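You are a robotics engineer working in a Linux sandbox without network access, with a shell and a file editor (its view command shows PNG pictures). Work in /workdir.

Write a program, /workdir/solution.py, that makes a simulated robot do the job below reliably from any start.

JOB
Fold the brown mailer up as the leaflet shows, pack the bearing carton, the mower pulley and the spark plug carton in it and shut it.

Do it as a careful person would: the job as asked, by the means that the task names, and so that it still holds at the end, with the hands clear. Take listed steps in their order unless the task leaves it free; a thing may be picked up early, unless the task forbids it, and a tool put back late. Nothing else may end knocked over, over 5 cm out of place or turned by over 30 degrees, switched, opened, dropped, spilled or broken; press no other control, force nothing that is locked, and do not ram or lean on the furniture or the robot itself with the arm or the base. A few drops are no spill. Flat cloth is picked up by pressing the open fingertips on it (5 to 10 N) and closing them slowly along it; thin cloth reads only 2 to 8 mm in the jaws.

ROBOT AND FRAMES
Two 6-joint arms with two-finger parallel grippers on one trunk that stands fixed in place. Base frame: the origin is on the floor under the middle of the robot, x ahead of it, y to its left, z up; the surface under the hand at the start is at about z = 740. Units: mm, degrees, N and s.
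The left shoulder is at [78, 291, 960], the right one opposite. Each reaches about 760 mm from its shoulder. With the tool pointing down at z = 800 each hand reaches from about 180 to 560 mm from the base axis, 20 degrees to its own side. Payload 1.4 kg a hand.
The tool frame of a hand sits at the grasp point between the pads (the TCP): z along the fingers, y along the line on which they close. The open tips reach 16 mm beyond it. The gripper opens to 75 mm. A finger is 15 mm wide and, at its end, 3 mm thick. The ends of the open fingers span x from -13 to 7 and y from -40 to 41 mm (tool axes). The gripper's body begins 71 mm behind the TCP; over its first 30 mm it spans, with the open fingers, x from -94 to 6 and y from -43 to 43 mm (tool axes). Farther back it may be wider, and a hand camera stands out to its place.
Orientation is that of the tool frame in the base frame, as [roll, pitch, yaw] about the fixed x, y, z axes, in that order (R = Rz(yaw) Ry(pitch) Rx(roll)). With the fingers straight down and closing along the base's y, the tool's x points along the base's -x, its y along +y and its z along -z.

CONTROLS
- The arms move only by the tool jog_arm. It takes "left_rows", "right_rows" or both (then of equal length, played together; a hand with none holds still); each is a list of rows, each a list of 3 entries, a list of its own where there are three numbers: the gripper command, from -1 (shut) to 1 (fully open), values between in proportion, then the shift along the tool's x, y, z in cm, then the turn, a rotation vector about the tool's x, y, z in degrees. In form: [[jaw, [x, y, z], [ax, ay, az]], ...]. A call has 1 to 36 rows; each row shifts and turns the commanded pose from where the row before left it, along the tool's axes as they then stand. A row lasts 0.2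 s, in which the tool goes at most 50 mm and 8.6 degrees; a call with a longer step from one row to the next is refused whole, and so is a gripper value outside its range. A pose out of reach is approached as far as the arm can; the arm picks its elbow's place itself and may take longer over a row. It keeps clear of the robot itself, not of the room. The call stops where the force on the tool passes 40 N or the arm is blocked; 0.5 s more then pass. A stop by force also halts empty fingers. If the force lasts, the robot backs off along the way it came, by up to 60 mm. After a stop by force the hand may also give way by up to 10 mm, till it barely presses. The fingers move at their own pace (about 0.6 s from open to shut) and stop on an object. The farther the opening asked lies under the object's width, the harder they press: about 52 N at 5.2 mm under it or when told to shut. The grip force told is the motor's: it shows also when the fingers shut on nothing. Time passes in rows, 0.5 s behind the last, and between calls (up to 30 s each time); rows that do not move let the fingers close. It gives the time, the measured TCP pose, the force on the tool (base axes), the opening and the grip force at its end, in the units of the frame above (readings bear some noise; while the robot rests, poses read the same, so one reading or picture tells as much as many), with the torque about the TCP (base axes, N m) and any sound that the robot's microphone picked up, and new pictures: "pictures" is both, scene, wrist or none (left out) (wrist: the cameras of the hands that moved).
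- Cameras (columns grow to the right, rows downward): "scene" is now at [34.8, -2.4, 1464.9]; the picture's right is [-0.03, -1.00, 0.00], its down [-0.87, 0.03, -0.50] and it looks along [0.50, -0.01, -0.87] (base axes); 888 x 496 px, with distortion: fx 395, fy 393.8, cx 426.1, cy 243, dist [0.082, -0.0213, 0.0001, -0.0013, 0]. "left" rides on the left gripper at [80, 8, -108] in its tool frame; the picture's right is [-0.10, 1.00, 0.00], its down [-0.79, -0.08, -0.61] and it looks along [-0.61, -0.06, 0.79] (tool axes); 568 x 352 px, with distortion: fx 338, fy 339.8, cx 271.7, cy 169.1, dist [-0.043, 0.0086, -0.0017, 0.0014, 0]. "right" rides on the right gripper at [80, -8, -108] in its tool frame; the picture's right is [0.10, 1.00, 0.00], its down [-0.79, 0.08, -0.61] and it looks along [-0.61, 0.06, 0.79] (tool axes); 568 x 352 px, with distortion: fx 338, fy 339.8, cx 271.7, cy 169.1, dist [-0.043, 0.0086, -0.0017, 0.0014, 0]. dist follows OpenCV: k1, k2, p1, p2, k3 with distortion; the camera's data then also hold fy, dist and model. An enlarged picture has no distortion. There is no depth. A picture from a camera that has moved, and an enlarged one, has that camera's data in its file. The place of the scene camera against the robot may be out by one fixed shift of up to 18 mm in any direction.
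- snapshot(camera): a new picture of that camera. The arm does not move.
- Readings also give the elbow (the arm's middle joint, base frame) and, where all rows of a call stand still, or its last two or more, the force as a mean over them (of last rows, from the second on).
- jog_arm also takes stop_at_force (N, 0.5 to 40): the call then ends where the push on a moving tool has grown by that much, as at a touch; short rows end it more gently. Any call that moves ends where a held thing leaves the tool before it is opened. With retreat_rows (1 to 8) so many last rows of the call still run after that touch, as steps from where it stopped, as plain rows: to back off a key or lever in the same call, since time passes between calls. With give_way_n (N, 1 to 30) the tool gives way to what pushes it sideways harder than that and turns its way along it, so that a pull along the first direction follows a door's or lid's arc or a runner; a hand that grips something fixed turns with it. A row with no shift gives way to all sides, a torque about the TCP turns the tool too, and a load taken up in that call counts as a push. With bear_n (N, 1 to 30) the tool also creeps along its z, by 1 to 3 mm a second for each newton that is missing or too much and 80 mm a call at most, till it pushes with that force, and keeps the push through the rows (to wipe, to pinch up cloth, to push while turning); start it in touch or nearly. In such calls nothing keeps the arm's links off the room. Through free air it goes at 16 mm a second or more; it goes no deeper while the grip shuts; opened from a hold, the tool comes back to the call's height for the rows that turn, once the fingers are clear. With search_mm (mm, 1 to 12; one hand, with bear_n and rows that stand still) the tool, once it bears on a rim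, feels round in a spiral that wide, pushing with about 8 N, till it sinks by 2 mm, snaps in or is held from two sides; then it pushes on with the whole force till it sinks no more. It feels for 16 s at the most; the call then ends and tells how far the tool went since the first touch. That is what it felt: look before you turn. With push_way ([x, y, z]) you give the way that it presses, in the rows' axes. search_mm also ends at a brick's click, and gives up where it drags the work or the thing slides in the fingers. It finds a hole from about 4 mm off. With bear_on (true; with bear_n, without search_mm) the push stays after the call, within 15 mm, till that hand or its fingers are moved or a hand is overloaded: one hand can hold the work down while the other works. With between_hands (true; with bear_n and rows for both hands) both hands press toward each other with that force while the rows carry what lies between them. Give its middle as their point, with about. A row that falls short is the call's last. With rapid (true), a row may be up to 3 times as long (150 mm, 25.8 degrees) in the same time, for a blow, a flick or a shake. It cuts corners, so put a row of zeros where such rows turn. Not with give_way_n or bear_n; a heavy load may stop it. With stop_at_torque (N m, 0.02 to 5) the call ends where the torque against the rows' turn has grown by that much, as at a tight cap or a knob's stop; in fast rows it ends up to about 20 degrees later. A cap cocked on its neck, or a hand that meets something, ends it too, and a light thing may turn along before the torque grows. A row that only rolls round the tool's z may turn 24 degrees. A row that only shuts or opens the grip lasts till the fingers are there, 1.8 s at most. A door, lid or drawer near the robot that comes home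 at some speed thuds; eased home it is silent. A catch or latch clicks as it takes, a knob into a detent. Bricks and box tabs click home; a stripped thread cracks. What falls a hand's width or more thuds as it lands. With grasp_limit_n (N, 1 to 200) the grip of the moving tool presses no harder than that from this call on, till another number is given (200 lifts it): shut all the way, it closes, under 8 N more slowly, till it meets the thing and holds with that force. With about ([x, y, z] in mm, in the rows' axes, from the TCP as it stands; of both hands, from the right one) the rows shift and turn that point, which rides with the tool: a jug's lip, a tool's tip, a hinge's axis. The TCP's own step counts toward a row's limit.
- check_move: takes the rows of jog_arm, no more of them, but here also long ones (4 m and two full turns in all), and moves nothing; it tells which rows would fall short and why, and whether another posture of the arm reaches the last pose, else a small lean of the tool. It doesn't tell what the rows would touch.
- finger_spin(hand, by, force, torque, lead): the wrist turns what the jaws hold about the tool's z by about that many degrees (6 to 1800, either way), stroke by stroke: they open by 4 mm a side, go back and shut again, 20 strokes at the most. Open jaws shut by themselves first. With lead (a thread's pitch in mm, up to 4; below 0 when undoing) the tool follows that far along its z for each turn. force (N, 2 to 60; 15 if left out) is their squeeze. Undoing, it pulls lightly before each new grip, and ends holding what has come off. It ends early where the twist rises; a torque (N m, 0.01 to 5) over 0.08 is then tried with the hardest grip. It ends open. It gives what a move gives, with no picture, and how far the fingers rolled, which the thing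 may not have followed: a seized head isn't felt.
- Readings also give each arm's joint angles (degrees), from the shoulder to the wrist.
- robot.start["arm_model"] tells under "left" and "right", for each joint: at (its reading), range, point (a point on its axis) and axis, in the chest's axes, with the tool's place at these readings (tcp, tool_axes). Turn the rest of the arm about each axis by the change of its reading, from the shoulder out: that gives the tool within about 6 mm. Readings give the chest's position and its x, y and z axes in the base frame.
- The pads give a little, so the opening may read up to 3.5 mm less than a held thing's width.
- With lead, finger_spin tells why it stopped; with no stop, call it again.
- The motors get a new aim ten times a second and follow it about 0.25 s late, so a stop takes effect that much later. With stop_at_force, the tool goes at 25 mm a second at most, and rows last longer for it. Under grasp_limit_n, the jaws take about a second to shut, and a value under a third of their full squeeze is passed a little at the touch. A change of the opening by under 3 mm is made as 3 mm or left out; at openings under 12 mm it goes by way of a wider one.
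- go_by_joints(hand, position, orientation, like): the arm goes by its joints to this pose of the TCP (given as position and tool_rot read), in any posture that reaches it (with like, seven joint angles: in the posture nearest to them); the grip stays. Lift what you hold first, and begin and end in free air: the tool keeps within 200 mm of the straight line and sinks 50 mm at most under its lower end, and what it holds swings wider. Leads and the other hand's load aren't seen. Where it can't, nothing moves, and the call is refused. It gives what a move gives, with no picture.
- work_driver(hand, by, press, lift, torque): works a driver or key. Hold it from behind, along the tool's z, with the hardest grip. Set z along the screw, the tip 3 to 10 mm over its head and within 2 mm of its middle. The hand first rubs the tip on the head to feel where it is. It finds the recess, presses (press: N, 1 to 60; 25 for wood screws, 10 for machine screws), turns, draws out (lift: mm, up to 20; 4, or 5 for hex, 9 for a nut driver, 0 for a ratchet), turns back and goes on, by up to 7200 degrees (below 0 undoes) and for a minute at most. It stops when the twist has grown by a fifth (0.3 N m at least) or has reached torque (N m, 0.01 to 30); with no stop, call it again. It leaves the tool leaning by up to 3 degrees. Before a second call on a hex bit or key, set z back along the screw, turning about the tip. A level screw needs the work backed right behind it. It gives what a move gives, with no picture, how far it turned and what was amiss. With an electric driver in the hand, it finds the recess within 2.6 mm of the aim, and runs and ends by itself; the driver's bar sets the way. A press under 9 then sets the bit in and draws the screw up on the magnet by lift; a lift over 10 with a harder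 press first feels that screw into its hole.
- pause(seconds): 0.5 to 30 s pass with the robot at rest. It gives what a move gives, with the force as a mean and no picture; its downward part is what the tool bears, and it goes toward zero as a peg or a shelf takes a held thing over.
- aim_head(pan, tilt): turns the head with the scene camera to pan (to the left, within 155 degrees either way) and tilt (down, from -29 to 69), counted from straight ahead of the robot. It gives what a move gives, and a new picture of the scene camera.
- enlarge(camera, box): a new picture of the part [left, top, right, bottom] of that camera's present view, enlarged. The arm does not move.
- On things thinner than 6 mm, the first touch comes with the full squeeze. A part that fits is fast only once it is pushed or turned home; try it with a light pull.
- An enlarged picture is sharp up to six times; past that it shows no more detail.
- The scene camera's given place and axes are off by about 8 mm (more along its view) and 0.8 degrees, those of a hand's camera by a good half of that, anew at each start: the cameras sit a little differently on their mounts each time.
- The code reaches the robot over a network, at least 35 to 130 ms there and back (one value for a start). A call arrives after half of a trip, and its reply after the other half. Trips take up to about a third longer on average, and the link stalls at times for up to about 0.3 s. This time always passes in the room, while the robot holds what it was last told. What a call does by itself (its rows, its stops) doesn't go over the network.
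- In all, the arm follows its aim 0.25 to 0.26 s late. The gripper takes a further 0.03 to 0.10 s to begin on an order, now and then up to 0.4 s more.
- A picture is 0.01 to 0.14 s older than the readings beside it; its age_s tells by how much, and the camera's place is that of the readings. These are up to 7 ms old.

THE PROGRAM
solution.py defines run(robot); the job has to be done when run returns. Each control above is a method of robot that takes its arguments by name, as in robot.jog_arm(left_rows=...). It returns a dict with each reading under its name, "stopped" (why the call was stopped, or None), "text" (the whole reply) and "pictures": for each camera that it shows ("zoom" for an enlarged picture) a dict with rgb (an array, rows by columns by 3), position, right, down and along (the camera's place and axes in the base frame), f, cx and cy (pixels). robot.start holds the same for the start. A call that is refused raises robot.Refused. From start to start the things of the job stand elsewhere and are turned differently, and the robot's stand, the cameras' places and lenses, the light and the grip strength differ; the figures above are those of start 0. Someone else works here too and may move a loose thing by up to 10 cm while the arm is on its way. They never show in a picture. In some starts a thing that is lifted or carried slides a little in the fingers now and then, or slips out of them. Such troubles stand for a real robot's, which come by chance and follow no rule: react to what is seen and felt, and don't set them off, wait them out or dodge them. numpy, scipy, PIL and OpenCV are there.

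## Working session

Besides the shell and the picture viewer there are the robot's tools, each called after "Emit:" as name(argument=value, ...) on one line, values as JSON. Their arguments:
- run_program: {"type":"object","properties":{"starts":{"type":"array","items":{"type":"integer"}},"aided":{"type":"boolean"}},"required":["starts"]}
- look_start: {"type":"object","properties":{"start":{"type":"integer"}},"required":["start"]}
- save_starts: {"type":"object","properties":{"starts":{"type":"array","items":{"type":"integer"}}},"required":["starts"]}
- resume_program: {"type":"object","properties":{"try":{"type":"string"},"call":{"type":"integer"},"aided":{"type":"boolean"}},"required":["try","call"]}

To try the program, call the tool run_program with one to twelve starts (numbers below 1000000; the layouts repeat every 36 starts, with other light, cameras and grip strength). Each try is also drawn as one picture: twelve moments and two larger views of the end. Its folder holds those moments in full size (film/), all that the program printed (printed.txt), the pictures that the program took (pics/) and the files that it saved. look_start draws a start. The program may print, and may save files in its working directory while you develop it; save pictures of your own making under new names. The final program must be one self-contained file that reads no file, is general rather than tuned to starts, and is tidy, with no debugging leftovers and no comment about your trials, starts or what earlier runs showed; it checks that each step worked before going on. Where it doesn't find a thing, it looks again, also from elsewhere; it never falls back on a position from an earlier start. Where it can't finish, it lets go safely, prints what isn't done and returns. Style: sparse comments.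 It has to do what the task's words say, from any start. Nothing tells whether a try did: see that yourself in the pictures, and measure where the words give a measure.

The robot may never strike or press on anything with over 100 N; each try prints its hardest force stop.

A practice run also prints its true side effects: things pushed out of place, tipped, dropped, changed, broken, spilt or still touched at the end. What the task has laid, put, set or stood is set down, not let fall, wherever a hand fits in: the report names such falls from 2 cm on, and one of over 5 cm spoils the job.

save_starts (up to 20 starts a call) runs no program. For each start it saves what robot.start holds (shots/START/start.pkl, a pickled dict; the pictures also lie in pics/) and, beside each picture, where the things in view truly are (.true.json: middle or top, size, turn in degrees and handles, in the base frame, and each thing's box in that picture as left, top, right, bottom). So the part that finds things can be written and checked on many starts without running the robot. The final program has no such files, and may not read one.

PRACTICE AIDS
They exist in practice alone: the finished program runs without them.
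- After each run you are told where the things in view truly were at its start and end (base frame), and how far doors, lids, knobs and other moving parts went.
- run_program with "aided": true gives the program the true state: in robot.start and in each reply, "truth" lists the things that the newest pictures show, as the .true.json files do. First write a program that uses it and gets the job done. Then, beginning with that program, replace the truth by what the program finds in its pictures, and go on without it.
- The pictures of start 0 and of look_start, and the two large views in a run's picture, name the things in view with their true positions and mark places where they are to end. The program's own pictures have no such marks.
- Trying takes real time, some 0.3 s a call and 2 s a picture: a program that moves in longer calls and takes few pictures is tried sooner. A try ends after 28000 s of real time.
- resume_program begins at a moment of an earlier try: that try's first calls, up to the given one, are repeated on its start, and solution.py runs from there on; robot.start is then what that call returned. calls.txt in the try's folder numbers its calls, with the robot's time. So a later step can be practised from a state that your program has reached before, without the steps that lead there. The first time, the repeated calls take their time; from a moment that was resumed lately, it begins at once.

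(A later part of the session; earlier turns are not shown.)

```bash
cd /workdir; cat dev/e14.py dev/e15.py; echo ------; cat src/old/j2.py
```

```text
def up(z):return pose([0,0,z])
def Q(u,w,t,o=0,v=0,f=25):return tl([u,v,w],lean(t,f),[0,-1,0],-o/2)
def J(k):return k/37.5-1
def grab_ears(g,o,M):
    H=lambda u,w,v=0:M@side(o,Q(u,w,0,0,v,27))
    g.go(**{o:[H(112,120),H(112,75)]},jaw=J(50));settle(g,{o:H(112,75)})
    g.go(**{o:H(110,30)},mm=12)
    g.play({o:[(H(u,30),J(k)) for u,k in np.linspace((110,50),(105,12),5)]+[(H(105,30),-1)]*6},grasp_limit_n=7);st(g,M,'light',o,shot=True)
    g.go(**{o:loaded(o,H(105,9),[0,0,-8],TIP)},mm=4,pictures='both');st(g,M,'slid',o)
    shut(g,[o],n=4,grasp_limit_n=200);st(g,M,'firm',o,shot=True)
    return (inv(M)@g.read(o)@np.r_[TIP,1])[2]
def roll(g,h,w0):
    o='left' if h=='right' else 'right';M=mframe(g);sg=-1 if h=='right' else 1
    S=lambda T:M@side(h,T)
    V=lambda fu,fw:M[:3,:3]@[-sg*fu,0,fw]
    H=mir(Q(105,w0,0,0,0,27));press=loaded(o,S(H),[0,0,-20],(inv(S(H))@S(pose([-60,0,0])))[:3,3])
    g.play({o:g.line(o,[S(about([-108,0,0],ry(-9))@H)],-1,6,2),h:g.line(h,[S(Q(285,70,58)),S(Q(275,11,58))],-1)})
    settle(g,{h:S(Q(275,11,58))});report(g,'tilt')
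    g.go(**{h:S(Q(228,11,58))},mm=12,pictures='both');report(g,'under',0)
    g.go(**{o:[S(H),press]},mm=6,deg=2);st(g,M,'press',o,shot=True)
    def U(u,w,t,k,fu,fw):return loaded(h,S(Q(u,w,t,-k)),V(fu,fw),TIP+[0,-sg*k/2,0]),J(k) if k>0 else -1
    def A(a,r,k,F=2.3):return U(108.2+r*cosd(a)+3*sind(a),1.5+r*sind(a)-3*cosd(a),58,k,-F*sind(a),F*cosd(a))
    g.play({h:[A(a,122,0) for a in np.linspace(6,45,11)]},pictures='both');st(g,M,'45',h)
    g.play({h:[A(*x) for x in np.linspace((48,122,6),(90,118,68),12)]},pictures='both');st(g,M,'90',h)
    def B(q,r,F):return U(108.2-r*sind(q)+2*cosd(q),68.6+r*cosd(q)+2*sind(q),58,68,-F*cosd(q),-F*sind(q))
    g.play({h:[B(*x) for x in [(0,50,3.5),(0,50,5)]+list(np.linspace((4,50,6),(43,48,6),9))]},pictures='both');st(g,M,'top',h)
    def K(w,t,k,fw=0,fu=6):return loaded(h,S(Q(111,w,t,k)),V(-fu,-fw),TIP+[0,sg*k/2,0]),J(k)
    g.play({h:[K(*x) for x in np.linspace((46,58,68,4),(48,28,56,6),10)]},pictures='both');st(g,M,'t28',h)
    g.play({h:[K(*x) for x in np.linspace((48,28,56,6),(46,0,44,6),10)]},pictures='both');st(g,M,'t0',h)
    g.play({h:[K(*x) for x in np.linspace((46,0,44,6,6),(20,0,42,9,4),10)]},pictures='both');st(g,M,'low',h)
    g.play({h:[K(*x) for x in np.linspace((20,0,42,9,4),(20,0,9,3,0),8)]+[(K(20,0,9,3,0)[0],-1)]*3},pictures='both');st(g,M,'shut',h)
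    g.play({h:[(S(Q(118,22,0,26)),J(26))]*3});st(g,M,'open',h,shot=True)
def run(robot):
    g=Rig(robot);report(g,'start');M=mframe(g)
    roll(g,'right',grab_ears(g,'left',M))
def apex(g,h,M):
    S=lambda T:M@side(h,T);P=lambda w:S(Q(103,w,0,0,0,25))
    g.go(**{h:S(Q(122,24,0,34))},jaw=J(34));g.go(**{h:S(Q(122,95,0,34))},mm=15)
    g.go(**{h:P(85)},jaw=-1);settle(g,{h:P(85)})
    g.go(**{h:[P(68),loaded(h,P(70),[0,0,-16],TIP)]},mm=6,pictures='both');st(g,M,'apex',h)
    g.go(**{h:[P(70),P(110)]},mm=15)
def grab_wall(g,o,M):
    H=lambda w:M@side(o,Q(105,w,0,0,0,27))
    g.go(**{o:[H(110),H(85)]},jaw=J(40));settle(g,{o:H(85)})
    g.go(**{o:H(27)},mm=12);shut(g,[o],n=4);st(g,M,'wall',o,shot=True)
    return (inv(M)@g.read(o)@np.r_[TIP,1])[2]
def item(g,name,u,M):
    g.call('snapshot',camera='scene');t=truth(g)[name];c=np.array(t['centre'][:2]);h='left' if c[1]>0 else 'right'
    wide=30 if 'spark' in name else 54
    def P(a,z):
        d=np.array([cosd(a),sind(a),0]);return tl([*c,z],d*sind(25)-[0,0,cosd(25)],-d)
    cand=[t['yaw']+k for k in((0,180) if 'spark' in name else (0,90,180,270) if 'carton' in name else range(0,360,15))]
    a=max(cand,key=lambda a:margin(h,P(a,745))-abs((a+180)%360-180)/10)
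    g.go(**{h:[P(a,890),P(a,775)]},jaw=J(min(75,wide+24)));settle(g,{h:P(a,775)})
    g.go(**{h:P(a,745)},mm=8);shut(g,[h],n=6,grasp_limit_n=12)
    D=lambda w:M@Q(u,w,0,0,10,25)
    g.go(**{h:[P(a,860),D(120),D(40)]});settle(g,{h:D(40)})
    g.go(**{h:D(7)},mm=8);shut(g,[h],J(wide+8));g.go(**{h:[D(110),M@side(h,Q(220,130,15))]},mm=20,grasp_limit_n=200)
    g.call('snapshot',camera='scene');t=truth(g).get(name);print(name,t and (inv(mframe(g))@[*t['centre'],1])[:3])
def pinch(g,Ts,k=30,back=45):
    g.play({h:g.line(h,[up(30)@T@pose([0,0,-back-20]),T@pose([0,0,-back])],J(k)) for h,T in Ts.items()})
    settle(g,{h:T@pose([0,0,-back]) for h,T in Ts.items()})
    g.go(**Ts,mm=12);shut(g,list(Ts),n=4)
def leave(g,hs,k=30,back=50):
    shut(g,hs,J(k));g.go(**{h:g.cmd[h]@pose([0,0,-back]) for h in hs},mm=15)
def flap(g):
    report(g,'flap');M=mframe(g)
    H=lambda l,F=(0,0,-4):loaded('left',M@mir(LG(l,84,45,14)),np.array(F),TIP)
    pinch(g,{'left':M@mir(LG(0,84,45,14))},30,85);st2(g,M,'L')
    g.go(left=H(-8),deg=3)
    pinch(g,{'right':M@TG(-8,0,48,1)},40,55);st2(g,M,'R')
    g.go(right=[M@TG(-8,a,48,1) for a in np.linspace(6,96,13)],pictures='both');st2(g,M,'turned')
    g.go(right=[M@TG(-8,a,48,1) for a in np.linspace(88,48,6)]);leave(g,['right'],30,60)
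    g.go(left=H(22),deg=3);st2(g,M,'set')
    def P(tau,F,dz=0):
        T,k=TR(22,tau,18,1);T=M@T@pose([0,0,-dz]);n=(M@place('tuck',dict(back=BACK,lid=22,tuck=tau)))[:3,2]
        d=-(M@place('lid',dict(back=BACK,lid=22)))[:3,1]
        return loaded('right',T,F*d*max(0,sind(tau)),TIP),J(k+4*(tau<150))
    T,j=P(50,0,40);g.go(right=[up(40)@T,T],jaw=j);settle(g,{'right':T})
    g.play({'right':g.line('right',[P(50,3)[0]],j,8)+[P(a,7) for a in np.linspace(55,100,7)]},pictures='both');st2(g,M,'100')
    g.play({'right':[P(a,7) for a in np.linspace(106,175,10)]+[(P(175,0)[0],-1)]*3},pictures='both');st2(g,M,'sq')
    g.call('pause',seconds=6)
    g.play({'right':[P(a,0) for a in np.linspace(170,90,10)]});g.go(right=[P(90,0,50)[0],M@Q(220,200,25)],mm=20)
    g.go(left=M@mir(LG(8,84,45,14)),deg=3);leave(g,['left'],30,85);report(g,'flap done')
def wings(g):
    M=mframe(g);lam=ang(g).get('lid',0)
    pinch(g,{h:M@side(h,WG(lam,0,14)) for h in SIDES},40,45);st2(g,M,'pinch')
    both(g,M,[WG(lam,a,14) for a in np.linspace(6,94,13)],pictures='both');st2(g,M,'turned')
    both(g,M,[WG(lam,a,14) for a in np.linspace(86,46,6)]);leave(g,SIDES,26,50);report(g,'set');M=mframe(g)
    def P(h,ph,F,dz=0,l=lam):
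        T,k=WR(l,ph,14);T=M@side(h,T@pose([0,0,-dz]))
        return loaded(h,T,M[:3,0]*(F if h=='left' else -F)*sind(ph),TIP),J(k+4*(ph<150))
    g.play({h:g.line(h,[P(h,48,0,45)[0]],P(h,48,0)[1]) for h in SIDES});settle(g,{h:P(h,48,0,45)[0] for h in SIDES})
    g.play({h:g.line(h,[P(h,48,3)[0]],None,8)+[P(h,a,6) for a in np.linspace(55,100,7)] for h in SIDES},pictures='both');st2(g,M,'100')
    g.play({h:[P(h,a,6) for a in np.linspace(106,175,10)]+[(P(h,175,0)[0],-1)]*3 for h in SIDES},pictures='both');st2(g,M,'sq')
    g.play({h:[(loaded(h,P(h,175,0,0,l)[0],[0,0,-2.5],TIP),-1) for l in np.linspace(lam,56,12)] for h in SIDES},pictures='both');st2(g,M,'tilted')
    g.call('pause',seconds=6)
    g.play({h:[(P(h,175,0,0,l)[0],-1) for l in np.linspace(52,36,4)]+[P(h,a,0,0,36) for a in np.linspace(170,90,10)] for h in SIDES})
    g.play({h:g.line(h,[P(h,90,0,45,36)[0],up(60)@P(h,90,0,60,36)[0]],None,15) for h in SIDES},pictures='both');report(g,'wings done')
def run(robot):
    g=Rig(robot);M=mframe(g)
    g.go(left=M@mir(Q(105,27,0,0,0,27)),mm=10);shut(g,['left'],J(30));g.go(left=[M@mir(Q(105,110,0,0,0,27)),M@mir(Q(260,130,40))],mm=20);report(g,'free');M=mframe(g)
    w0=grab_wall(g,'right',M);H=Q(105,w0,0,0,0,27);W=pose([400,-20,740],rz(-87))
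    g.go(right=[up(3)@M@H,up(3)@W@H,W@H],mm=12,deg=4);report(g,'moved');M=mframe(g)
    roll(g,'left',w0);M=mframe(g);apex(g,'left',M)
    g.go(left=M@mir(Q(220,130,15)))
    M=W;W=pose([380,0,740],rz(-86))
    g.go(right=[M@H,up(5)@M@H,up(5)@W@H,W@H],mm=12,deg=4);leave(g,['right'],34,0);g.go(right=[W@Q(105,110,0,0,0,27),W@Q(220,130,15)]);report(g,'boxed')
    for n,u in(('spark plug carton',0),('bearing carton',-52),('mower pulley',52)):item(g,n,u,mframe(g))
    flap(g);wings(g)
------
FRONT = np.array([0.0, -1, 0])
def leaning(lean, tilt):
    return np.array([-sind(lean) * cosd(tilt), sind(tilt), -cosd(lean) * cosd(tilt)])
def finger(u, v, w, lean=0.0, tilt=25.0, offset=0.0):
    return tool([u, v, w], leaning(lean, tilt), FRONT, offset)
HOME=on_table(380,0,-90)
def park(g,hands=HANDS,via={}):
    g.travel({h:via.get(h,[])+[HOME@sided(h,finger(265,-40,170,15,15))] for h in hands})
def look(g):
    g.call('snapshot',camera='scene');return true_pose(),{'back':90,**true_folds()}
def item(g,name,u):
    M,_=look(g);t=TRUE[name];c=np.array(t['centre'][:2]);h='left' if c[1]>0 else 'right'
    wide=30 if 'spark' in name else 54;tilt=27 if u==0 else 15
    def P(a,z):
        d=np.array([cosd(a),sind(a),0]);return tool([*c,TABLE+z],d*sind(tilt)-[0,0,cosd(tilt)],-d)
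    cand=[t['yaw']+k for k in((0,180) if 'spark' in name else (0,90,180,270) if 'carton' in name else range(0,360,15))]
    a=max(cand,key=lambda a:margin(h,P(a,5))-abs(wrap(a))/10)
    g.travel({h:[P(a,130),P(a,45)]},min(75,wide+24))
    g.move({h:P(a,5)},mm=8);g.grip([h],rows=6,grasp_limit_n=12);g.note('got',h[0],0)
    def D(w,uu=u,v=4):return M@sided(h,finger(uu,v-7,w,0,27) if u==0 else tool([uu,v,w],leaning(15,9),np.array([1.,0,0])))
    g.move({h:P(a,100)},mm=20);g.travel({h:[D(110,260,-25),D(110,u,-25),D(95)]});g.note('over',h[0])
    g.move({h:D(25)},mm=15);g.move({h:D(8)},mm=6)
    if u:u-=18;g.move({h:D(7,u)},mm=6)
    g.grip([h],wide+8);g.note('put',h[0],0);g.move({h:[D(90,u),D(110,u,-25)]},mm=20,grasp_limit_n=200);park(g,[h])
    M,_=look(g);print(name,apply(inv(M),TRUE[name]['centre']))
def edgewise(name,F,u,h,f,w=1.5):
    return place(name,F)@tool([u,h,w],[-cosd(f),-sind(f),0],np.array([sind(f),-cosd(f),0]))
def endwise(name,F,u,v,f,w=1.5):
    return place(name,F)@tool([u,v,w],[-sind(f),-cosd(f),0],np.array([cosd(f),-sind(f),0]))
def pinch(g,Ts,k=30,d=45):
    g.travel({h:[up(30)@T@back(d+20),T@back(d)] for h,T in Ts.items()},k)
    g.move(Ts,mm=12);g.grip(Ts,rows=4)
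def leave(g,hs,k=30,d=50):
    g.grip(hs,k);g.move({h:g.aim[h]@back(d) for h in hs},mm=15)
def forked(a,r):
    n=3+r*sind(a);k=np.interp(a,[120,145],[58,n+2]);return r*cosd(a),n-k/2,k
def tuck(g):
    M,F=look(g);F={'back':F['back'],'lid':F['lid']}
    L=lambda l:M@sided('left',edgewise('lid',{**F,'lid':l},84,178,14))
    H=lambda l:loaded('left',L(l),[0,0,-3])
    pinch(g,{'left':L(F['lid'])},30,80);g.note('L','l')
    g.move({'left':H(-8)},deg=3);N,F2=look(g)
    G=lambda a:N@endwise('tuck',{**F2,'tuck':a},40,283,48)
    g.travel({'right':[G(0)@back(90),G(0)@back(62)]},44);g.move({'right':G(0)},mm=12);g.grip(['right'],rows=4);g.note('R','lr')
    g.move({'right':[G(a) for a in np.linspace(6,104,13)]});g.note('turned','lr');g.wait(5)
    g.move({'right':[G(a) for a in np.linspace(96,54,6)]});leave(g,['right'],30,70);park(g,['right'])
    g.move({'left':H(20)},deg=3);g.note('set','l');N,F2=look(g)
    def P(a,f,dz=0):
        x,n,k=forked(a,36);T=N@endwise('lid',F2,30,263+x,18,n)@back(dz)
        return loaded('right',T,-(N@place('lid',F2))[:3,1]*f),k
    t=F2['tuck'];T,j=P(t,0,25);g.travel({'right':[up(30)@T,T]},j);g.note('above','r')
    force=lambda a:np.interp(a,[t,95,135,170],[2,10,10,0])
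    g.play({'right':g.line('right',P(t,2)[0],j,8)+[P(a,force(a)) for a in np.linspace(t,120,12)]},pictures='both');g.note('120','lr')
    g.play({'right':[P(a,force(a)) for a in np.linspace(124,175,12)]+[(P(175,0)[0],0)]*3},pictures='both');g.note('sq','lr')
    g.wait(6)
    g.play({'right':[P(a,0) for a in np.linspace(170,90,10)]});g.move({'right':P(90,0,50)[0]},mm=20);park(g,['right'])
    g.move({'left':L(6)},deg=3);leave(g,['left'],30,85);g.note('tuck done')
def wings(g):
    M,F=look(g);F={'back':F['back'],'lid':F['lid']}
    G=lambda h,a:M@sided(h,edgewise('right wing',{**F,'right wing':a},122,195,14))
    pinch(g,{h:G(h,0) for h in HANDS},40,45);g.note('pinch','lr')
    g.move({h:[G(h,a) for a in np.linspace(6,98,13)] for h in HANDS});g.note('turned','lr');g.wait(10)
    g.move({h:[G(h,a) for a in np.linspace(90,54,6)] for h in HANDS});leave(g,HANDS,26,50);g.note('set')
def squeeze(g):
    M,F=look(g);t=min(F[h+' wing'] for h in HANDS)
    def P(h,a,f,dz=0,l=F['lid'],d=0):
        x,n,k=forked(a,35);T=M@sided(h,edgewise('lid',{**F,'lid':l},97+x,200,14,n)@back(dz))
        return loaded(h,T,M[:3,0]*(f if h=='left' else -f)+[0,0,-d]),k
    force=lambda a:np.interp(a,[t,95,135,170],[2,7.5,7.5,0])
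    g.travel({h:P(h,t,0,40)[0] for h in HANDS},58);g.note('beside','lr')
    g.play({h:g.line(h,P(h,t,2)[0],None,8)+[P(h,a,force(a)) for a in np.linspace(t,120,12)] for h in HANDS},pictures='both');g.note('120','lr')
    g.play({h:[P(h,a,force(a)) for a in np.linspace(124,175,12)]+[(P(h,175,0)[0],0)]*3 for h in HANDS},pictures='both');g.note('sq','lr')
    if min(g.width(h) for h in HANDS)<4:raise Failed
    g.play({h:[(P(h,175,0,0,l,2.5)[0],0) for l in np.linspace(F['lid'],55,12)] for h in HANDS},pictures='both');g.note('tilted','lr')
    g.wait(6)
    g.play({h:[(P(h,175,0,0,l)[0],0) for l in np.linspace(51,33,4)]+[P(h,a,0,0,33) for a in np.linspace(170,90,10)] for h in HANDS})
    g.move({h:[P(h,90,0,45,33)[0],up(60)@P(h,90,0,60,33)[0]] for h in HANDS},mm=15);park(g);g.note('wings done')
def shut(g):
    M,F=look(g);h='right'
    def A(l,f,k=34,dz=0,b=38):
        b=min(b,l+2)
        # rear fingertip on the lid, 28 mm from the ridge
        T=M@place('lid',{**F,'lid':l})@tool([0,263-28,0],[-.3,-cosd(b),sind(b)],np.array([1.,0,0]),-k/2)
        return loaded(h,T@back(dz),[0,0,-f],TIP-[0,k/2,0]),k
    l=F['lid'];g.travel({h:[up(50)@A(l,0,34,45)[0],A(l,0,34,35)[0]]},34);g.note('ridge','r')
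    g.play({h:g.line(h,A(l,2)[0],None,8)+[A(a,5) for a in np.linspace(l,55,8)]},pictures='both');g.note('55','r')
    for a in(62,68,74):g.play({h:[A(a-3,5,31),A(a,5,31)]},pictures='both');g.note(str(a),'r')
    g.play({h:[A(a,6,k,0,b) for a,k,b in np.linspace((75,34,42),(84,60,85),8)]},pictures='both');g.note('84','r')
    g.play({h:[A(a,f,60,0,b) for a,f,b in np.linspace((85,6,85),(90,14,90),6)]},pictures='both');g.note('pressed','r')
    g.move({h:[A(90,0,60,0,90)[0],A(90,0,60,70,90)[0]]},mm=10);park(g,[h]);g.wait(3);g.note('end')
def run(robot):
    g=Arms(robot);g.note('start');squeeze(g);shut(g)
```

```bash
cd /workdir; cat src/old/j3.py; echo -----; cat src/old/j6.py; echo ----; cat dev/lib.py dev/cl.py dev/k3.py dev/lg.py dev/mont.py dev/st.py
```

```text
FRONT = np.array([0.0, -1, 0])
def leaning(lean, tilt):
    return np.array([-sind(lean) * cosd(tilt), sind(tilt), -cosd(lean) * cosd(tilt)])
def finger(u, v, w, lean=0.0, tilt=25.0, offset=0.0):
    return tool([u, v, w], leaning(lean, tilt), FRONT, offset)
HOME=on_table(380,0,-90)
def park(g,hands=HANDS,via={}):
    g.travel({h:via.get(h,[])+[HOME@sided(h,finger(265,-40,170,15,15))] for h in hands})
def look(g):
    g.call('snapshot',camera='scene');return true_pose(),{'back':90,**true_folds()}
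def item(g,name,u):
    M,_=look(g);t=TRUE[name];c=np.array(t['centre'][:2]);h='left' if c[1]>0 else 'right'
    wide=30 if 'spark' in name else 54;tilt=27 if u==0 else 15
    def P(a,z):
        d=np.array([cosd(a),sind(a),0]);return tool([*c,TABLE+z],d*sind(tilt)-[0,0,cosd(tilt)],-d)
    cand=[t['yaw']+k for k in((0,180) if 'spark' in name else (0,90,180,270) if 'carton' in name else range(0,360,15))]
    a=max(cand,key=lambda a:margin(h,P(a,5))-abs(wrap(a))/10)
    g.travel({h:[P(a,130),P(a,45)]},min(75,wide+24))
    g.move({h:P(a,5)},mm=8);g.grip([h],rows=6,grasp_limit_n=12);g.note('got',h[0],0)
    def D(w,uu=u,v=4):return M@sided(h,finger(uu,v-7,w,0,27) if u==0 else tool([uu,v,w],leaning(15,9),np.array([1.,0,0])))
    g.move({h:P(a,100)},mm=20);g.travel({h:[D(110,260,-25),D(110,u,-25),D(95)]});g.note('over',h[0])
    g.move({h:D(25)},mm=15);g.move({h:D(8)},mm=6)
    if u:u-=18;g.move({h:D(7,u)},mm=6)
    g.grip([h],wide+8);g.note('put',h[0],0);g.move({h:[D(90,u),D(110,u,-25)]},mm=20,grasp_limit_n=200);park(g,[h])
    M,_=look(g);print(name,apply(inv(M),TRUE[name]['centre']))
def edgewise(name,F,u,h,f,w=1.5):
    return place(name,F)@tool([u,h,w],[-cosd(f),-sind(f),0],np.array([sind(f),-cosd(f),0]))
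def endwise(name,F,u,v,f,w=1.5):
    return place(name,F)@tool([u,v,w],[-sind(f),-cosd(f),0],np.array([cosd(f),-sind(f),0]))
def pinch(g,Ts,k=30,d=45):
    g.travel({h:[up(30)@T@back(d+20),T@back(d)] for h,T in Ts.items()},k)
    g.move(Ts,mm=12);g.grip(Ts,rows=4)
def leave(g,hs,k=30,d=50):
    g.grip(hs,k);g.move({h:g.aim[h]@back(d) for h in hs},mm=15)
def forked(a,r):
    n=3+r*sind(a);k=np.interp(a,[120,145],[58,n+2]);return r*cosd(a),n-k/2,k
def tuck(g):
    M,F=look(g);F={'back':F['back'],'lid':F['lid']}
    L=lambda l:M@sided('left',edgewise('lid',{**F,'lid':l},84,178,14))
    H=lambda l:loaded('left',L(l),[0,0,-3])
    pinch(g,{'left':L(F['lid'])},30,80);g.note('L','l')
    g.move({'left':H(-8)},deg=3);N,F2=look(g)
    G=lambda a:N@endwise('tuck',{**F2,'tuck':a},40,283,48)
    g.travel({'right':[G(0)@back(90),G(0)@back(62)]},44);g.move({'right':G(0)},mm=12);g.grip(['right'],rows=4);g.note('R','lr')
    g.move({'right':[G(a) for a in np.linspace(6,104,13)]});g.note('turned','lr');g.wait(5)
    g.move({'right':[G(a) for a in np.linspace(96,54,6)]});leave(g,['right'],30,70);park(g,['right'])
    g.move({'left':H(20)},deg=3);g.note('set','l');N,F2=look(g)
    def P(a,f,dz=0):
        x,n,k=forked(a,36);T=N@endwise('lid',F2,30,263+x,18,n)@back(dz)
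        return loaded('right',T,-(N@place('lid',F2))[:3,1]*f),k
    t=F2['tuck'];T,j=P(t,0,25);g.travel({'right':[up(30)@T,T]},j);g.note('above','r')
    force=lambda a:np.interp(a,[t,95,135,170],[2,10,10,0])
    g.play({'right':g.line('right',P(t,2)[0],j,8)+[P(a,force(a)) for a in np.linspace(t,120,12)]},pictures='both');g.note('120','lr')
    g.play({'right':[P(a,force(a)) for a in np.linspace(124,175,12)]+[(P(175,0)[0],0)]*3},pictures='both');g.note('sq','lr')
    g.wait(6)
    g.play({'right':[P(a,0) for a in np.linspace(170,90,10)]});g.move({'right':P(90,0,50)[0]},mm=20);park(g,['right'])
    g.move({'left':L(6)},deg=3);leave(g,['left'],30,85);g.note('tuck done')
def wings(g):
    M,F=look(g);F={'back':F['back'],'lid':F['lid']}
    G=lambda h,a:M@sided(h,edgewise('right wing',{**F,'right wing':a},122,195,14))
    pinch(g,{h:G(h,0) for h in HANDS},40,45);g.note('pinch','lr')
    g.move({h:[G(h,a) for a in np.linspace(6,98,13)] for h in HANDS});g.note('turned','lr');g.wait(10)
    g.move({h:[G(h,a) for a in np.linspace(90,54,6)] for h in HANDS});leave(g,HANDS,26,50);g.note('set')
def squeeze(g):
    M,F=look(g);t=min(F[h+' wing'] for h in HANDS)
    def P(h,a,f,dz=0,l=F['lid'],d=0):
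        x,n,k=forked(a,35);T=M@sided(h,edgewise('lid',{**F,'lid':l},97+x,200,14,n)@back(dz))
        return loaded(h,T,M[:3,0]*(f if h=='left' else -f)+[0,0,-d]),k
    force=lambda a:np.interp(a,[t,95,135,170],[2,7.5,7.5,0])
    g.travel({h:P(h,t,0,40)[0] for h in HANDS},58);g.note('beside','lr')
    g.play({h:g.line(h,P(h,t,2)[0],None,8)+[P(h,a,force(a)) for a in np.linspace(t,120,12)] for h in HANDS},pictures='both');g.note('120','lr')
    g.play({h:[P(h,a,force(a)) for a in np.linspace(124,175,12)]+[(P(h,175,0)[0],0)]*3 for h in HANDS},pictures='both');g.note('sq','lr')
    if min(g.width(h) for h in HANDS)<4:raise Failed
    g.play({h:[(P(h,175,0,0,l,2.5)[0],0) for l in np.linspace(F['lid'],36,8)] for h in HANDS});g.note('tilted','lr')
    g.wait(6);h='right'
    g.play({h:[P(h,a,0,0,36) for a in np.linspace(170,90,10)]})
    g.move({h:[P(h,90,0,45,36)[0],up(60)@P(h,90,0,60,36)[0]]},mm=15);g.note('R free','l')
    shut(g,lambda l:P('left',175,0,0,l,1)[0])
def shut(g,held):
    M,F=look(g);h='right';l0=F['lid'];t=F['tuck']
    def B(a,f,dz=0):
        k=np.interp(a,[100,114],[60,46]);p=apply(place('tuck',{**F,'tuck':a}),[15,263+38,0])
        T=M@tool(p,[-.3,0,-1],np.array([1.,0,0]),k/2)@back(dz)
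        return loaded(h,T,M[:3,:3]@[0,f*np.interp(a,[55,100,114],[0,.4,.2]),-f],TIP+[0,k/2,0]),k
    g.travel({h:[up(50)@B(t,0,45)[0],B(t,0,30)[0]]},60);g.note('ridge','lr')
    g.play({h:g.line(h,B(t,1)[0],None,8)+[B(a,np.interp(a,[t,95,114],[1,11,10])) for a in np.linspace(t,114,14)]},pictures='both');g.note('114','lr')
    def A(l,f,k=44,dz=0,b=35):
        T=M@place('lid',{**F,'lid':l})@tool([15,263-38,0],[-.3,-cosd(b),sind(b)],np.array([1.,0,0]),-k/2)
        return loaded(h,T@back(dz),[0,0,-f],TIP-[0,k/2,0]),k
    g.play({h:[A(a,8) for a in np.linspace(l0,55,8)],'left':[(held(a),0) for a in np.linspace(36,53,8)]},pictures='both');g.note('55','lr')
    g.play({h:[A(a,7) for a in np.linspace(56,68,6)],'left':[(held(a),0) for a in np.linspace(54,66,6)]},pictures='both');g.note('68','lr')
    g.play({h:[A(68,4)]});g.grip(['left'],14);g.move({'left':held(66)@back(70)},mm=12);g.note('L out','r')
    g.play({h:[A(a,5,k,0,b) for a,k,b in np.linspace((69,44,40),(80,66,80),8)]},pictures='both');g.note('80','r')
    g.play({h:[A(a,f,66,0,b) for a,f,b in np.linspace((82,6,82),(90,14,90),6)]},pictures='both');g.note('pressed','r')
    g.move({h:[A(90,0,66,0,90)[0],A(90,0,66,70,90)[0]]},mm=10);g.note('off');park(g,HANDS,{'left':[up(60)@g.aim['left']]});g.wait(10);g.note('end')
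def run(robot):
    g=Arms(robot);g.jaws['left']=0;M,F=look(g)
    g.move({'left':M@sided('left',edgewise('lid',{**F,'lid':2},84,178,14))},deg=3);leave(g,['left'],30,85);g.note('tuck done')
    wings(g);squeeze(g)
-----
FRONT = np.array([0.0, -1, 0])
def leaning(lean, tilt):
    return np.array([-sind(lean) * cosd(tilt), sind(tilt), -cosd(lean) * cosd(tilt)])
def finger(u, v, w, lean=0.0, tilt=25.0, offset=0.0):
    return tool([u, v, w], leaning(lean, tilt), FRONT, offset)
HOME=on_table(380,0,-90)
def park(g,hands=HANDS,via={}):
    g.travel({h:via.get(h,[])+[HOME@sided(h,finger(265,-40,170,15,15))] for h in hands})
def look(g):
    g.call('snapshot',camera='scene');return true_pose(),{'back':90,**true_folds()}
def item(g,name,u):
    M,_=look(g);t=TRUE[name];c=np.array(t['centre'][:2]);h='left' if c[1]>0 else 'right'
    wide=30 if 'spark' in name else 54;tilt=27 if u==0 else 15
    def P(a,z):
        d=np.array([cosd(a),sind(a),0]);return tool([*c,TABLE+z],d*sind(tilt)-[0,0,cosd(tilt)],-d)
    cand=[t['yaw']+k for k in((0,180) if 'spark' in name else (0,90,180,270) if 'carton' in name else range(0,360,15))]
    a=max(cand,key=lambda a:margin(h,P(a,5))-abs(wrap(a))/10)
    g.travel({h:[P(a,130),P(a,45)]},min(75,wide+24))
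    g.move({h:P(a,5)},mm=8);g.grip([h],rows=6,grasp_limit_n=12);g.note('got',h[0],0)
    def D(w,uu=u,v=4):return M@sided(h,finger(uu,v-7,w,0,27) if u==0 else tool([uu,v,w],leaning(15,9),np.array([1.,0,0])))
    g.move({h:P(a,100)},mm=20);g.travel({h:[D(110,260,-25),D(110,u,-25),D(95)]});g.note('over',h[0])
    g.move({h:D(25)},mm=15);g.move({h:D(8)},mm=6)
    if u:u-=18;g.move({h:D(7,u)},mm=6)
    g.grip([h],wide+8);g.note('put',h[0],0);g.move({h:[D(90,u),D(110,u,-25)]},mm=20,grasp_limit_n=200);park(g,[h])
    M,_=look(g);print(name,apply(inv(M),TRUE[name]['centre']))
def edgewise(name,F,u,h,f,w=1.5):
    return place(name,F)@tool([u,h,w],[-cosd(f),-sind(f),0],np.array([sind(f),-cosd(f),0]))
def endwise(name,F,u,v,f,w=1.5):
    return place(name,F)@tool([u,v,w],[-sind(f),-cosd(f),0],np.array([cosd(f),-sind(f),0]))
def pinch(g,Ts,k=30,d=45):
    g.travel({h:[up(30)@T@back(d+20),T@back(d)] for h,T in Ts.items()},k)
    g.move(Ts,mm=12);g.grip(Ts,rows=4)
def leave(g,hs,k=30,d=50):
    g.grip(hs,k);g.move({h:g.aim[h]@back(d) for h in hs},mm=15)
def forked(a,r):
    n=3+r*sind(a);k=np.interp(a,[120,145],[58,n+2]);return r*cosd(a),n-k/2,k
def tuck(g):
    M,F=look(g);F={'back':F['back'],'lid':F['lid']}
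    L=lambda l:M@sided('left',edgewise('lid',{**F,'lid':l},84,178,14))
    H=lambda l:loaded('left',L(l),[0,0,-3])
    pinch(g,{'left':L(F['lid'])},30,80);g.note('L','l')
    g.move({'left':H(-8)},deg=3);N,F2=look(g)
    G=lambda a:N@endwise('tuck',{**F2,'tuck':a},40,283,48)
    g.travel({'right':[G(0)@back(90),G(0)@back(62)]},44);g.move({'right':G(0)},mm=12);g.grip(['right'],rows=4);g.note('R','lr')
    g.move({'right':[G(a) for a in np.linspace(6,104,13)]});g.note('turned','lr');g.wait(5)
    g.move({'right':[G(a) for a in np.linspace(96,54,6)]});leave(g,['right'],30,70);park(g,['right'])
    g.move({'left':H(20)},deg=3);g.note('set','l');N,F2=look(g)
    def P(a,f,dz=0):
        x,n,k=forked(a,36);T=N@endwise('lid',F2,30,263+x,18,n)@back(dz)
        return loaded('right',T,-(N@place('lid',F2))[:3,1]*f),k
    t=F2['tuck'];T,j=P(t,0,25);g.travel({'right':[up(30)@T,T]},j);g.note('above','r')
    force=lambda a:np.interp(a,[t,95,135,170],[2,10,10,0])
    g.play({'right':g.line('right',P(t,2)[0],j,8)+[P(a,force(a)) for a in np.linspace(t,120,12)]},pictures='both');g.note('120','lr')
    g.play({'right':[P(a,force(a)) for a in np.linspace(124,175,12)]+[(P(175,0)[0],0)]*3},pictures='both');g.note('sq','lr')
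    g.wait(6)
    g.play({'right':[P(a,0) for a in np.linspace(170,90,10)]});g.move({'right':P(90,0,50)[0]},mm=20);park(g,['right'])
    g.move({'left':L(6)},deg=3);leave(g,['left'],30,85);g.note('tuck done')
def wings(g):
    M,F=look(g);F={'back':F['back'],'lid':F['lid']}
    G=lambda h,a:M@sided(h,edgewise('right wing',{**F,'right wing':a},122,195,14))
    pinch(g,{h:G(h,0) for h in HANDS},40,45);g.note('pinch','lr')
    g.move({h:[G(h,a) for a in np.linspace(6,98,13)] for h in HANDS});g.note('turned','lr');g.wait(10)
    g.move({h:[G(h,a) for a in np.linspace(90,54,6)] for h in HANDS});leave(g,HANDS,26,50);g.note('set')

def run(robot):
    g=Arms(robot);g.aim=dict(AIM0);g.jaws={'left':0,'right':58};h='right'
    def eye():
        g.call('snapshot',camera='right');return look(g)
    M,F=eye();l0=F['lid'];t=F['tuck'];base=g.pose('left');hinge=apply(M,[0,66.5,68])
    def both(l,a,f,dz=0,lid=3):
        Q=M@place('tuck',{**F,'lid':l,'tuck':a});p=apply(Q,[10,263+40,0]);force=Q[:3,2]*f
        T=tool(p,M[:3,:3]@[-.3,.42,-.9],M[:3,0],37.5)@back(dz)
        U=about(hinge,rotv(M[:3,0]*(l-l0)))@base
        return {h:(loaded(h,T,force,TIP+[0,37.5,0]),75),'left':(loaded('left',U,-force*[1,1,.8]-[0,0,lid],apply(inv(U),p)),0)}
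    def go(steps,**k):g.play({s:[x[s] for x in steps] for s in HANDS},**k)
    g.move({'left':[both(l,t,0)['left'][0] for l in np.linspace(l0,52,6)]});g.note('low','l')
    g.travel({h:[up(50)@both(54,t,0,45)[h][0],both(54,t,0,25)[h][0]]},75);g.note('ridge','lr')
    go([both(54,t,0,d) for d in(16,8,0)]+[both(54,a,np.interp(a,[t,95],[1,9])) for a in np.linspace(t,100,12)],pictures='both');g.note('100','lr')
    a=100
    for i in range(4):
        _,G=eye()
        if G['tuck']>109:break
        b=a+min(20,113-G['tuck']);go([both(54,x,9) for x in np.linspace(a,b,4)]);a=b;g.note('push %d'%a,'lr')
    for x,y in((54,62),(63,69)):
        go([both(l,a,9) for l in np.linspace(x,y,5)],pictures='both');g.note(str(y),'lr')
    go([both(69,a,f) for f in(7,5,3,1,0)]+[both(69,a-25,0,0),both(69,a-25,0,50)],pictures='both');g.note('in','lr')
    M,G=eye()
    def A(l,f,dz=0):
        T=M@finger(*apply(place('lid',{**F,'lid':l}),[20,263-22,0]),15,5)@back(dz)
        return loaded(h,T,[0,0,-f]),0
    l=G['lid'];g.travel({h:[A(l,0,40)[0],A(l,0,20)[0]]},0);g.move({h:A(l,2)[0]},mm=7);g.note('on','lr')
    g.grip(['left'],14);g.move({'left':g.pose('left')@back(70)},mm=12);g.note('L out','r')
    g.play({h:[A(a,5) for a in np.linspace(l,88,8)]},pictures='both');g.note('88','r')
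    g.play({h:[A(90,f) for f in (6,9,12,15)]},pictures='both');g.note('pressed','r')
    g.move({h:[A(90,0)[0],A(90,0,70)[0]]},mm=10);g.note('off');park(g,HANDS,{'left':[up(60)@g.aim['left']]});g.wait(30);g.note('end');g.wait(30);g.note('end')
----
import pickle,sys,json
for f in('core','card','see'):exec(open(f'/workdir/src/{f}.py').read())
np.set_printoptions(precision=1,suppress=True,linewidth=200)
def cal(s,run='055'):
    shots,am,TRUE=pickle.load(open(f'/workdir/runs/{run}_start{s}/cal.pkl','rb'))
    for n,p,r in shots:p['rgb']=cv2.imdecode(p['rgb'],1)
    return shots,am,TRUE
def pic(f):
    p=json.load(open(f+'.json'));p['rgb']=cv2.imread(f+'.png')[:,:,::-1].copy();return p
def over(v,rings,c=(255,0,255)):
    im=v.rgb.copy()
    for r in rings:
        for p in r:
            if 0<=p[0]<im.shape[1]-1 and 0<=p[1]<im.shape[0]-1:im[int(p[1]+.5),int(p[0]+.5)]=c
    return im
def sheet(ims,cols,w=None,name='m'):
    h0,w0=ims[0].shape[:2];w=w or w0;ims=[cv2.resize(i,(w,h0*w//w0),interpolation=cv2.INTER_AREA if w<w0 else cv2.INTER_CUBIC) for i in ims]
    while len(ims)%cols:ims.append(np.zeros_like(ims[0]))
    cv2.imwrite(f'/workdir/pics/{name}.png',np.vstack([np.hstack(ims[i:i+cols]) for i in range(0,len(ims),cols)])[:,:,::-1])
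def reading(r,h):return pose(r[h+'_position'],Rotation.from_euler('xyz',r[h+'_tool_rot'],degrees=True).as_matrix())
exec(open('/workdir/dev/lib.py').read())
from scipy.spatial import cKDTree
def boxpts(x0,x1,y0,y1,z0,z1,st=7):
    g=[np.linspace(a,b,max(2,int(abs(b-a)/st)+2)) for a,b in((x0,x1),(y0,y1),(z0,z1))]
    return np.stack(np.meshgrid(*g),-1).reshape(-1,3)
def ball(c,r):
    k=np.arange(70)+.5;z=1-2*k/70;a=k*2.39996;s=np.sqrt(1-z*z);return c+r*np.c_[s*np.cos(a),s*np.sin(a),z]
def links(h,q):
    s=1 if h=='left' else -1;R=rz(-s*q[0]);p=np.array([60,300*s,960.0])+R@[20,0,0];P=[p]
    for turn,link in((q[1],[0,0,264]),(q[2]-90,[245,0,60]),(q[3],[74,0,0])):R=R@ry(turn);p=p+R@link;P.append(p)
    return P
def hand(h,T,k):
    w=k/2;o={}
    for s,n in((1,'f+'),(-1,'f-')):
        P=[]
        for d in list(range(0,30,3))+list(range(30,88,6)):
            x0=np.interp(d,[0,30,70,87],[-1,-31,-70,-94]);t=np.interp(d,[0,30,70,87],[3,9,27,20])
            P+=[[x,s*(w+y),16-d] for x in np.linspace(x0,7,int((7-x0)/5)+2) for y in (0,t*np.interp(x,[x0,x0+.5*(7-x0),7],[.5,1,1]))]
        o[n]=np.array(P)
    o['body']=boxpts(-94,6,-45,45,-101,-68,10)
    o['motor']=np.array([[-44+30*cosd(a),30*sind(a),z] for a in range(0,360,30) for z in range(-170,-100,10)])
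    sg=1 if h=='left' else -1
    o['cam']=np.vstack([boxpts(72,100,sg*8-13,sg*8+13,-134,-102),boxpts(0,80,-9,9,-115,-97)])
    o={k:apply(T,v) for k,v in o.items()};P=links(h,joints(h,T))
    o['wrist']=np.vstack([ball(P[3],48),ball(P[2],48)]);o['arm']=np.vstack([ball(p,38) for p in np.linspace(P[2],P[1],6)[1:]])
    return o
def polydist(poly,Q):
    A=np.array(poly,float);B=np.roll(A,-1,0);E=B-A;d=Q[:,None,:2]-A
    t=np.clip((d*E).sum(2)/(E*E).sum(1),0,1);e=np.linalg.norm(d-t[...,None]*E,axis=2).min(1)
    y=Q[:,1:2];cr=((A[:,1]>y)!=(B[:,1]>y))&(Q[:,:1]<A[:,0]+(y-A[:,1])*E[:,0]/np.where(E[:,1]==0,1e-9,E[:,1]))
    e=np.where(cr.sum(1)%2==1,0,e)
    return np.hypot(e,Q[:,2]-1.5)-1.5
def short(n):return ''.join(w[0] for w in n.split()) if ' ' in n else n
def check(tag,M,ang,lim=10,skip=(),**hs):
    out=[];H={}
    for h,(T,j) in hs.items():
        T=M@T;H[h]=P=hand(h,T,j);q=joints(h,T);mm=np.minimum(q-LOW,HIGH-q);s=[]
        for part,X in P.items():
            Y=apply(inv(M),X)
            if Y[:,2].min()<lim:s.append('%s/table %.0f'%(part,Y[:,2].min()))
            for n in PANELS:
                Q=place(n,ang)
                if (Q[2,2]>.999 and abs(Q[2,3])<1) or(part[0]=='f' and any(k in n for k in skip)):continue
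                d=polydist(PANELS[n][3],apply(inv(Q),Y)).min()
                if d<lim:s.append('%s/%s %.0f'%(part,short(n),d))
            c=np.linalg.norm(np.maximum(0,np.c_[X[:,0]-155,X[:,2]-895]),axis=1).min()
            if c<25 and part!='arm':s.append('%s/CHEST %.0f'%(part,c))
        out.append('%s m%.0f(q%d) %s'%(h[0].upper(),mm.min(),mm.argmin()+1,', '.join(s)))
    if len(H)==2:
        d=cKDTree(np.vstack(list(H['left'].values()))).query(np.vstack(list(H['right'].values())))[0].min()
        out.append('arms %.0f'%d)
    print(tag,' | '.join(out))
FRONT=np.array([0.0,-1,0])
def leaning(lean,tilt):return np.array([-sind(lean)*cosd(tilt),sind(tilt),-cosd(lean)*cosd(tilt)])
def finger(u,v,w,lean=0.0,tilt=25.0,offset=0.0):return tool([u,v,w],leaning(lean,tilt),FRONT,offset)
def EG(s,th,ph,f,y=0,u=139,h=38):
    w='back' if s>0 else 'front';n='right '+w+' ear'
    return place(n,{w:th,n:ph})@tool([u,s*(66.5+h),1.5],[-cosd(f),-s*sind(f),0],np.array([s*sind(f),-cosd(f),0]),y)
exec(open('/workdir/dev/cl.py').read());exec(open('/workdir/src/job.py').read())
for s,wall,cx in((1,'back',365),(-1,'front',440)):
    M=on_table(cx,0,-90);F={'back':90,'right back ear':90,'left back ear':90}
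    def on_wall(a, clear=0.0):
        tilt = np.interp(a, [112, 140], [-18, -8]) if s > 0 else 18
        return finger(*apply(place(wall, {wall: a}), [50, s * 114.5, -clear]), 18, tilt, camera=OUTWARD)
    F=F if s<0 else {}
    for a,T in((136,finger(210,s*60,130,25,5,camera=OUTWARD)),(136,up(60)@on_wall(136,15)),(140,on_wall(140)),(177,on_wall(177)),(110,on_wall(110)),(102,on_wall(100,8)),(102,up(70)@on_wall(100,15))):
        check(wall+str(a),M,{**F,wall:a},right=(T,0))
M=on_table(455,0,-90)
for wall,s,sl,aa in(('back',1,35,(0,20,88,147)),('front',-1,-98,(6,88,152))):
  for a in aa:
    F={'back':91,'right back ear':90,wall:91,f'right {wall} ear':a};T=edgewise(f'right {wall} ear',F,149,s*104.5,sl)
    check(wall+str(a),M,F,skip=('ear',),right=(T,3))
    if a<10:check('  app',M,F,right=(up(40)@T@back(65),40));check('  app',M,F,right=(T@back(45),40));check('  open',M,{**F,wall:104},right=(T,40))
    if a==88:check('  out',M,F,right=(up(40)@T@back(55),24))
for p in([711,186],[750,100],[202,-427],[300,500],[540,500],[230,150],[600,50]):
    h=HANDS[int(p[1]<0)];print(p,pointing(h,[np.array([*p,757.])])[1],pointing(h,np.linspace([*p,757.],[450,465*np.sign(p[1]),757],5))[1])
# lg.py RUN a b [hands]: tips per call, base frame
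exec(open('/workdir/dev/lib.py').read())
LOG,ST=pickle.load(open(f'/workdir/runs/{sys.argv[1]}/log.pkl','rb'))
for i in range(int(sys.argv[2])-1,int(sys.argv[3])):
    e=LOG[i]
    if e.get('name')in('jog_arm','pause'):print(i+1,'%.1f'%e['clock'],*['%s %s q%s'%(h[0],(apply(e['pose'][h],TIP)-[0,0,740]).round(),joints(h,e['pose'][h]).round()) for h in HANDS if h[0] in(sys.argv[4:]or['lr'])[0]])
#!/usr/bin/env python3
# usage: mont.py cols width files...  -> pics/m.png
import sys,os
from PIL import Image,ImageDraw
c=int(sys.argv[1]);W=int(sys.argv[2]);fs=sys.argv[3:]
ims=[Image.open(f).convert('RGB') for f in fs]
ims=[i.resize((W,int(i.height*W/i.width)),Image.LANCZOS) for i in ims]
rows=[ims[i:i+c] for i in range(0,len(ims),c)];H=[max(i.height for i in r) for r in rows]
M=Image.new('RGB',(W*c,sum(H)));d=ImageDraw.Draw(M);k=0
for a,r in enumerate(rows):
    for b,i in enumerate(r):
        M.paste(i,(b*W,sum(H[:a])));d.text((b*W+3,sum(H[:a])+2),os.path.basename(fs[k])[:-4],fill=(0,255,255));k+=1
M.save('/workdir/pics/m.png')
# st.py RUN:CALL ... -> src/r.py (states for resumes, told apart by the clock)
import pickle,sys,zlib
S={}
for a in sys.argv[1:]:
    r,n=a.split(':');LOG,ST=pickle.load(open(f'/workdir/runs/{r}/log.pkl','rb'));n=int(n)
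    S[ST[n][0] if isinstance(ST[n],tuple) else LOG[n-1]['clock']]=(n,zlib.compress(ST[n][1] if isinstance(ST[n],tuple) else ST[n]))
open('/workdir/src/r.py','w').write(f'SAVED={S!r}\n')
```

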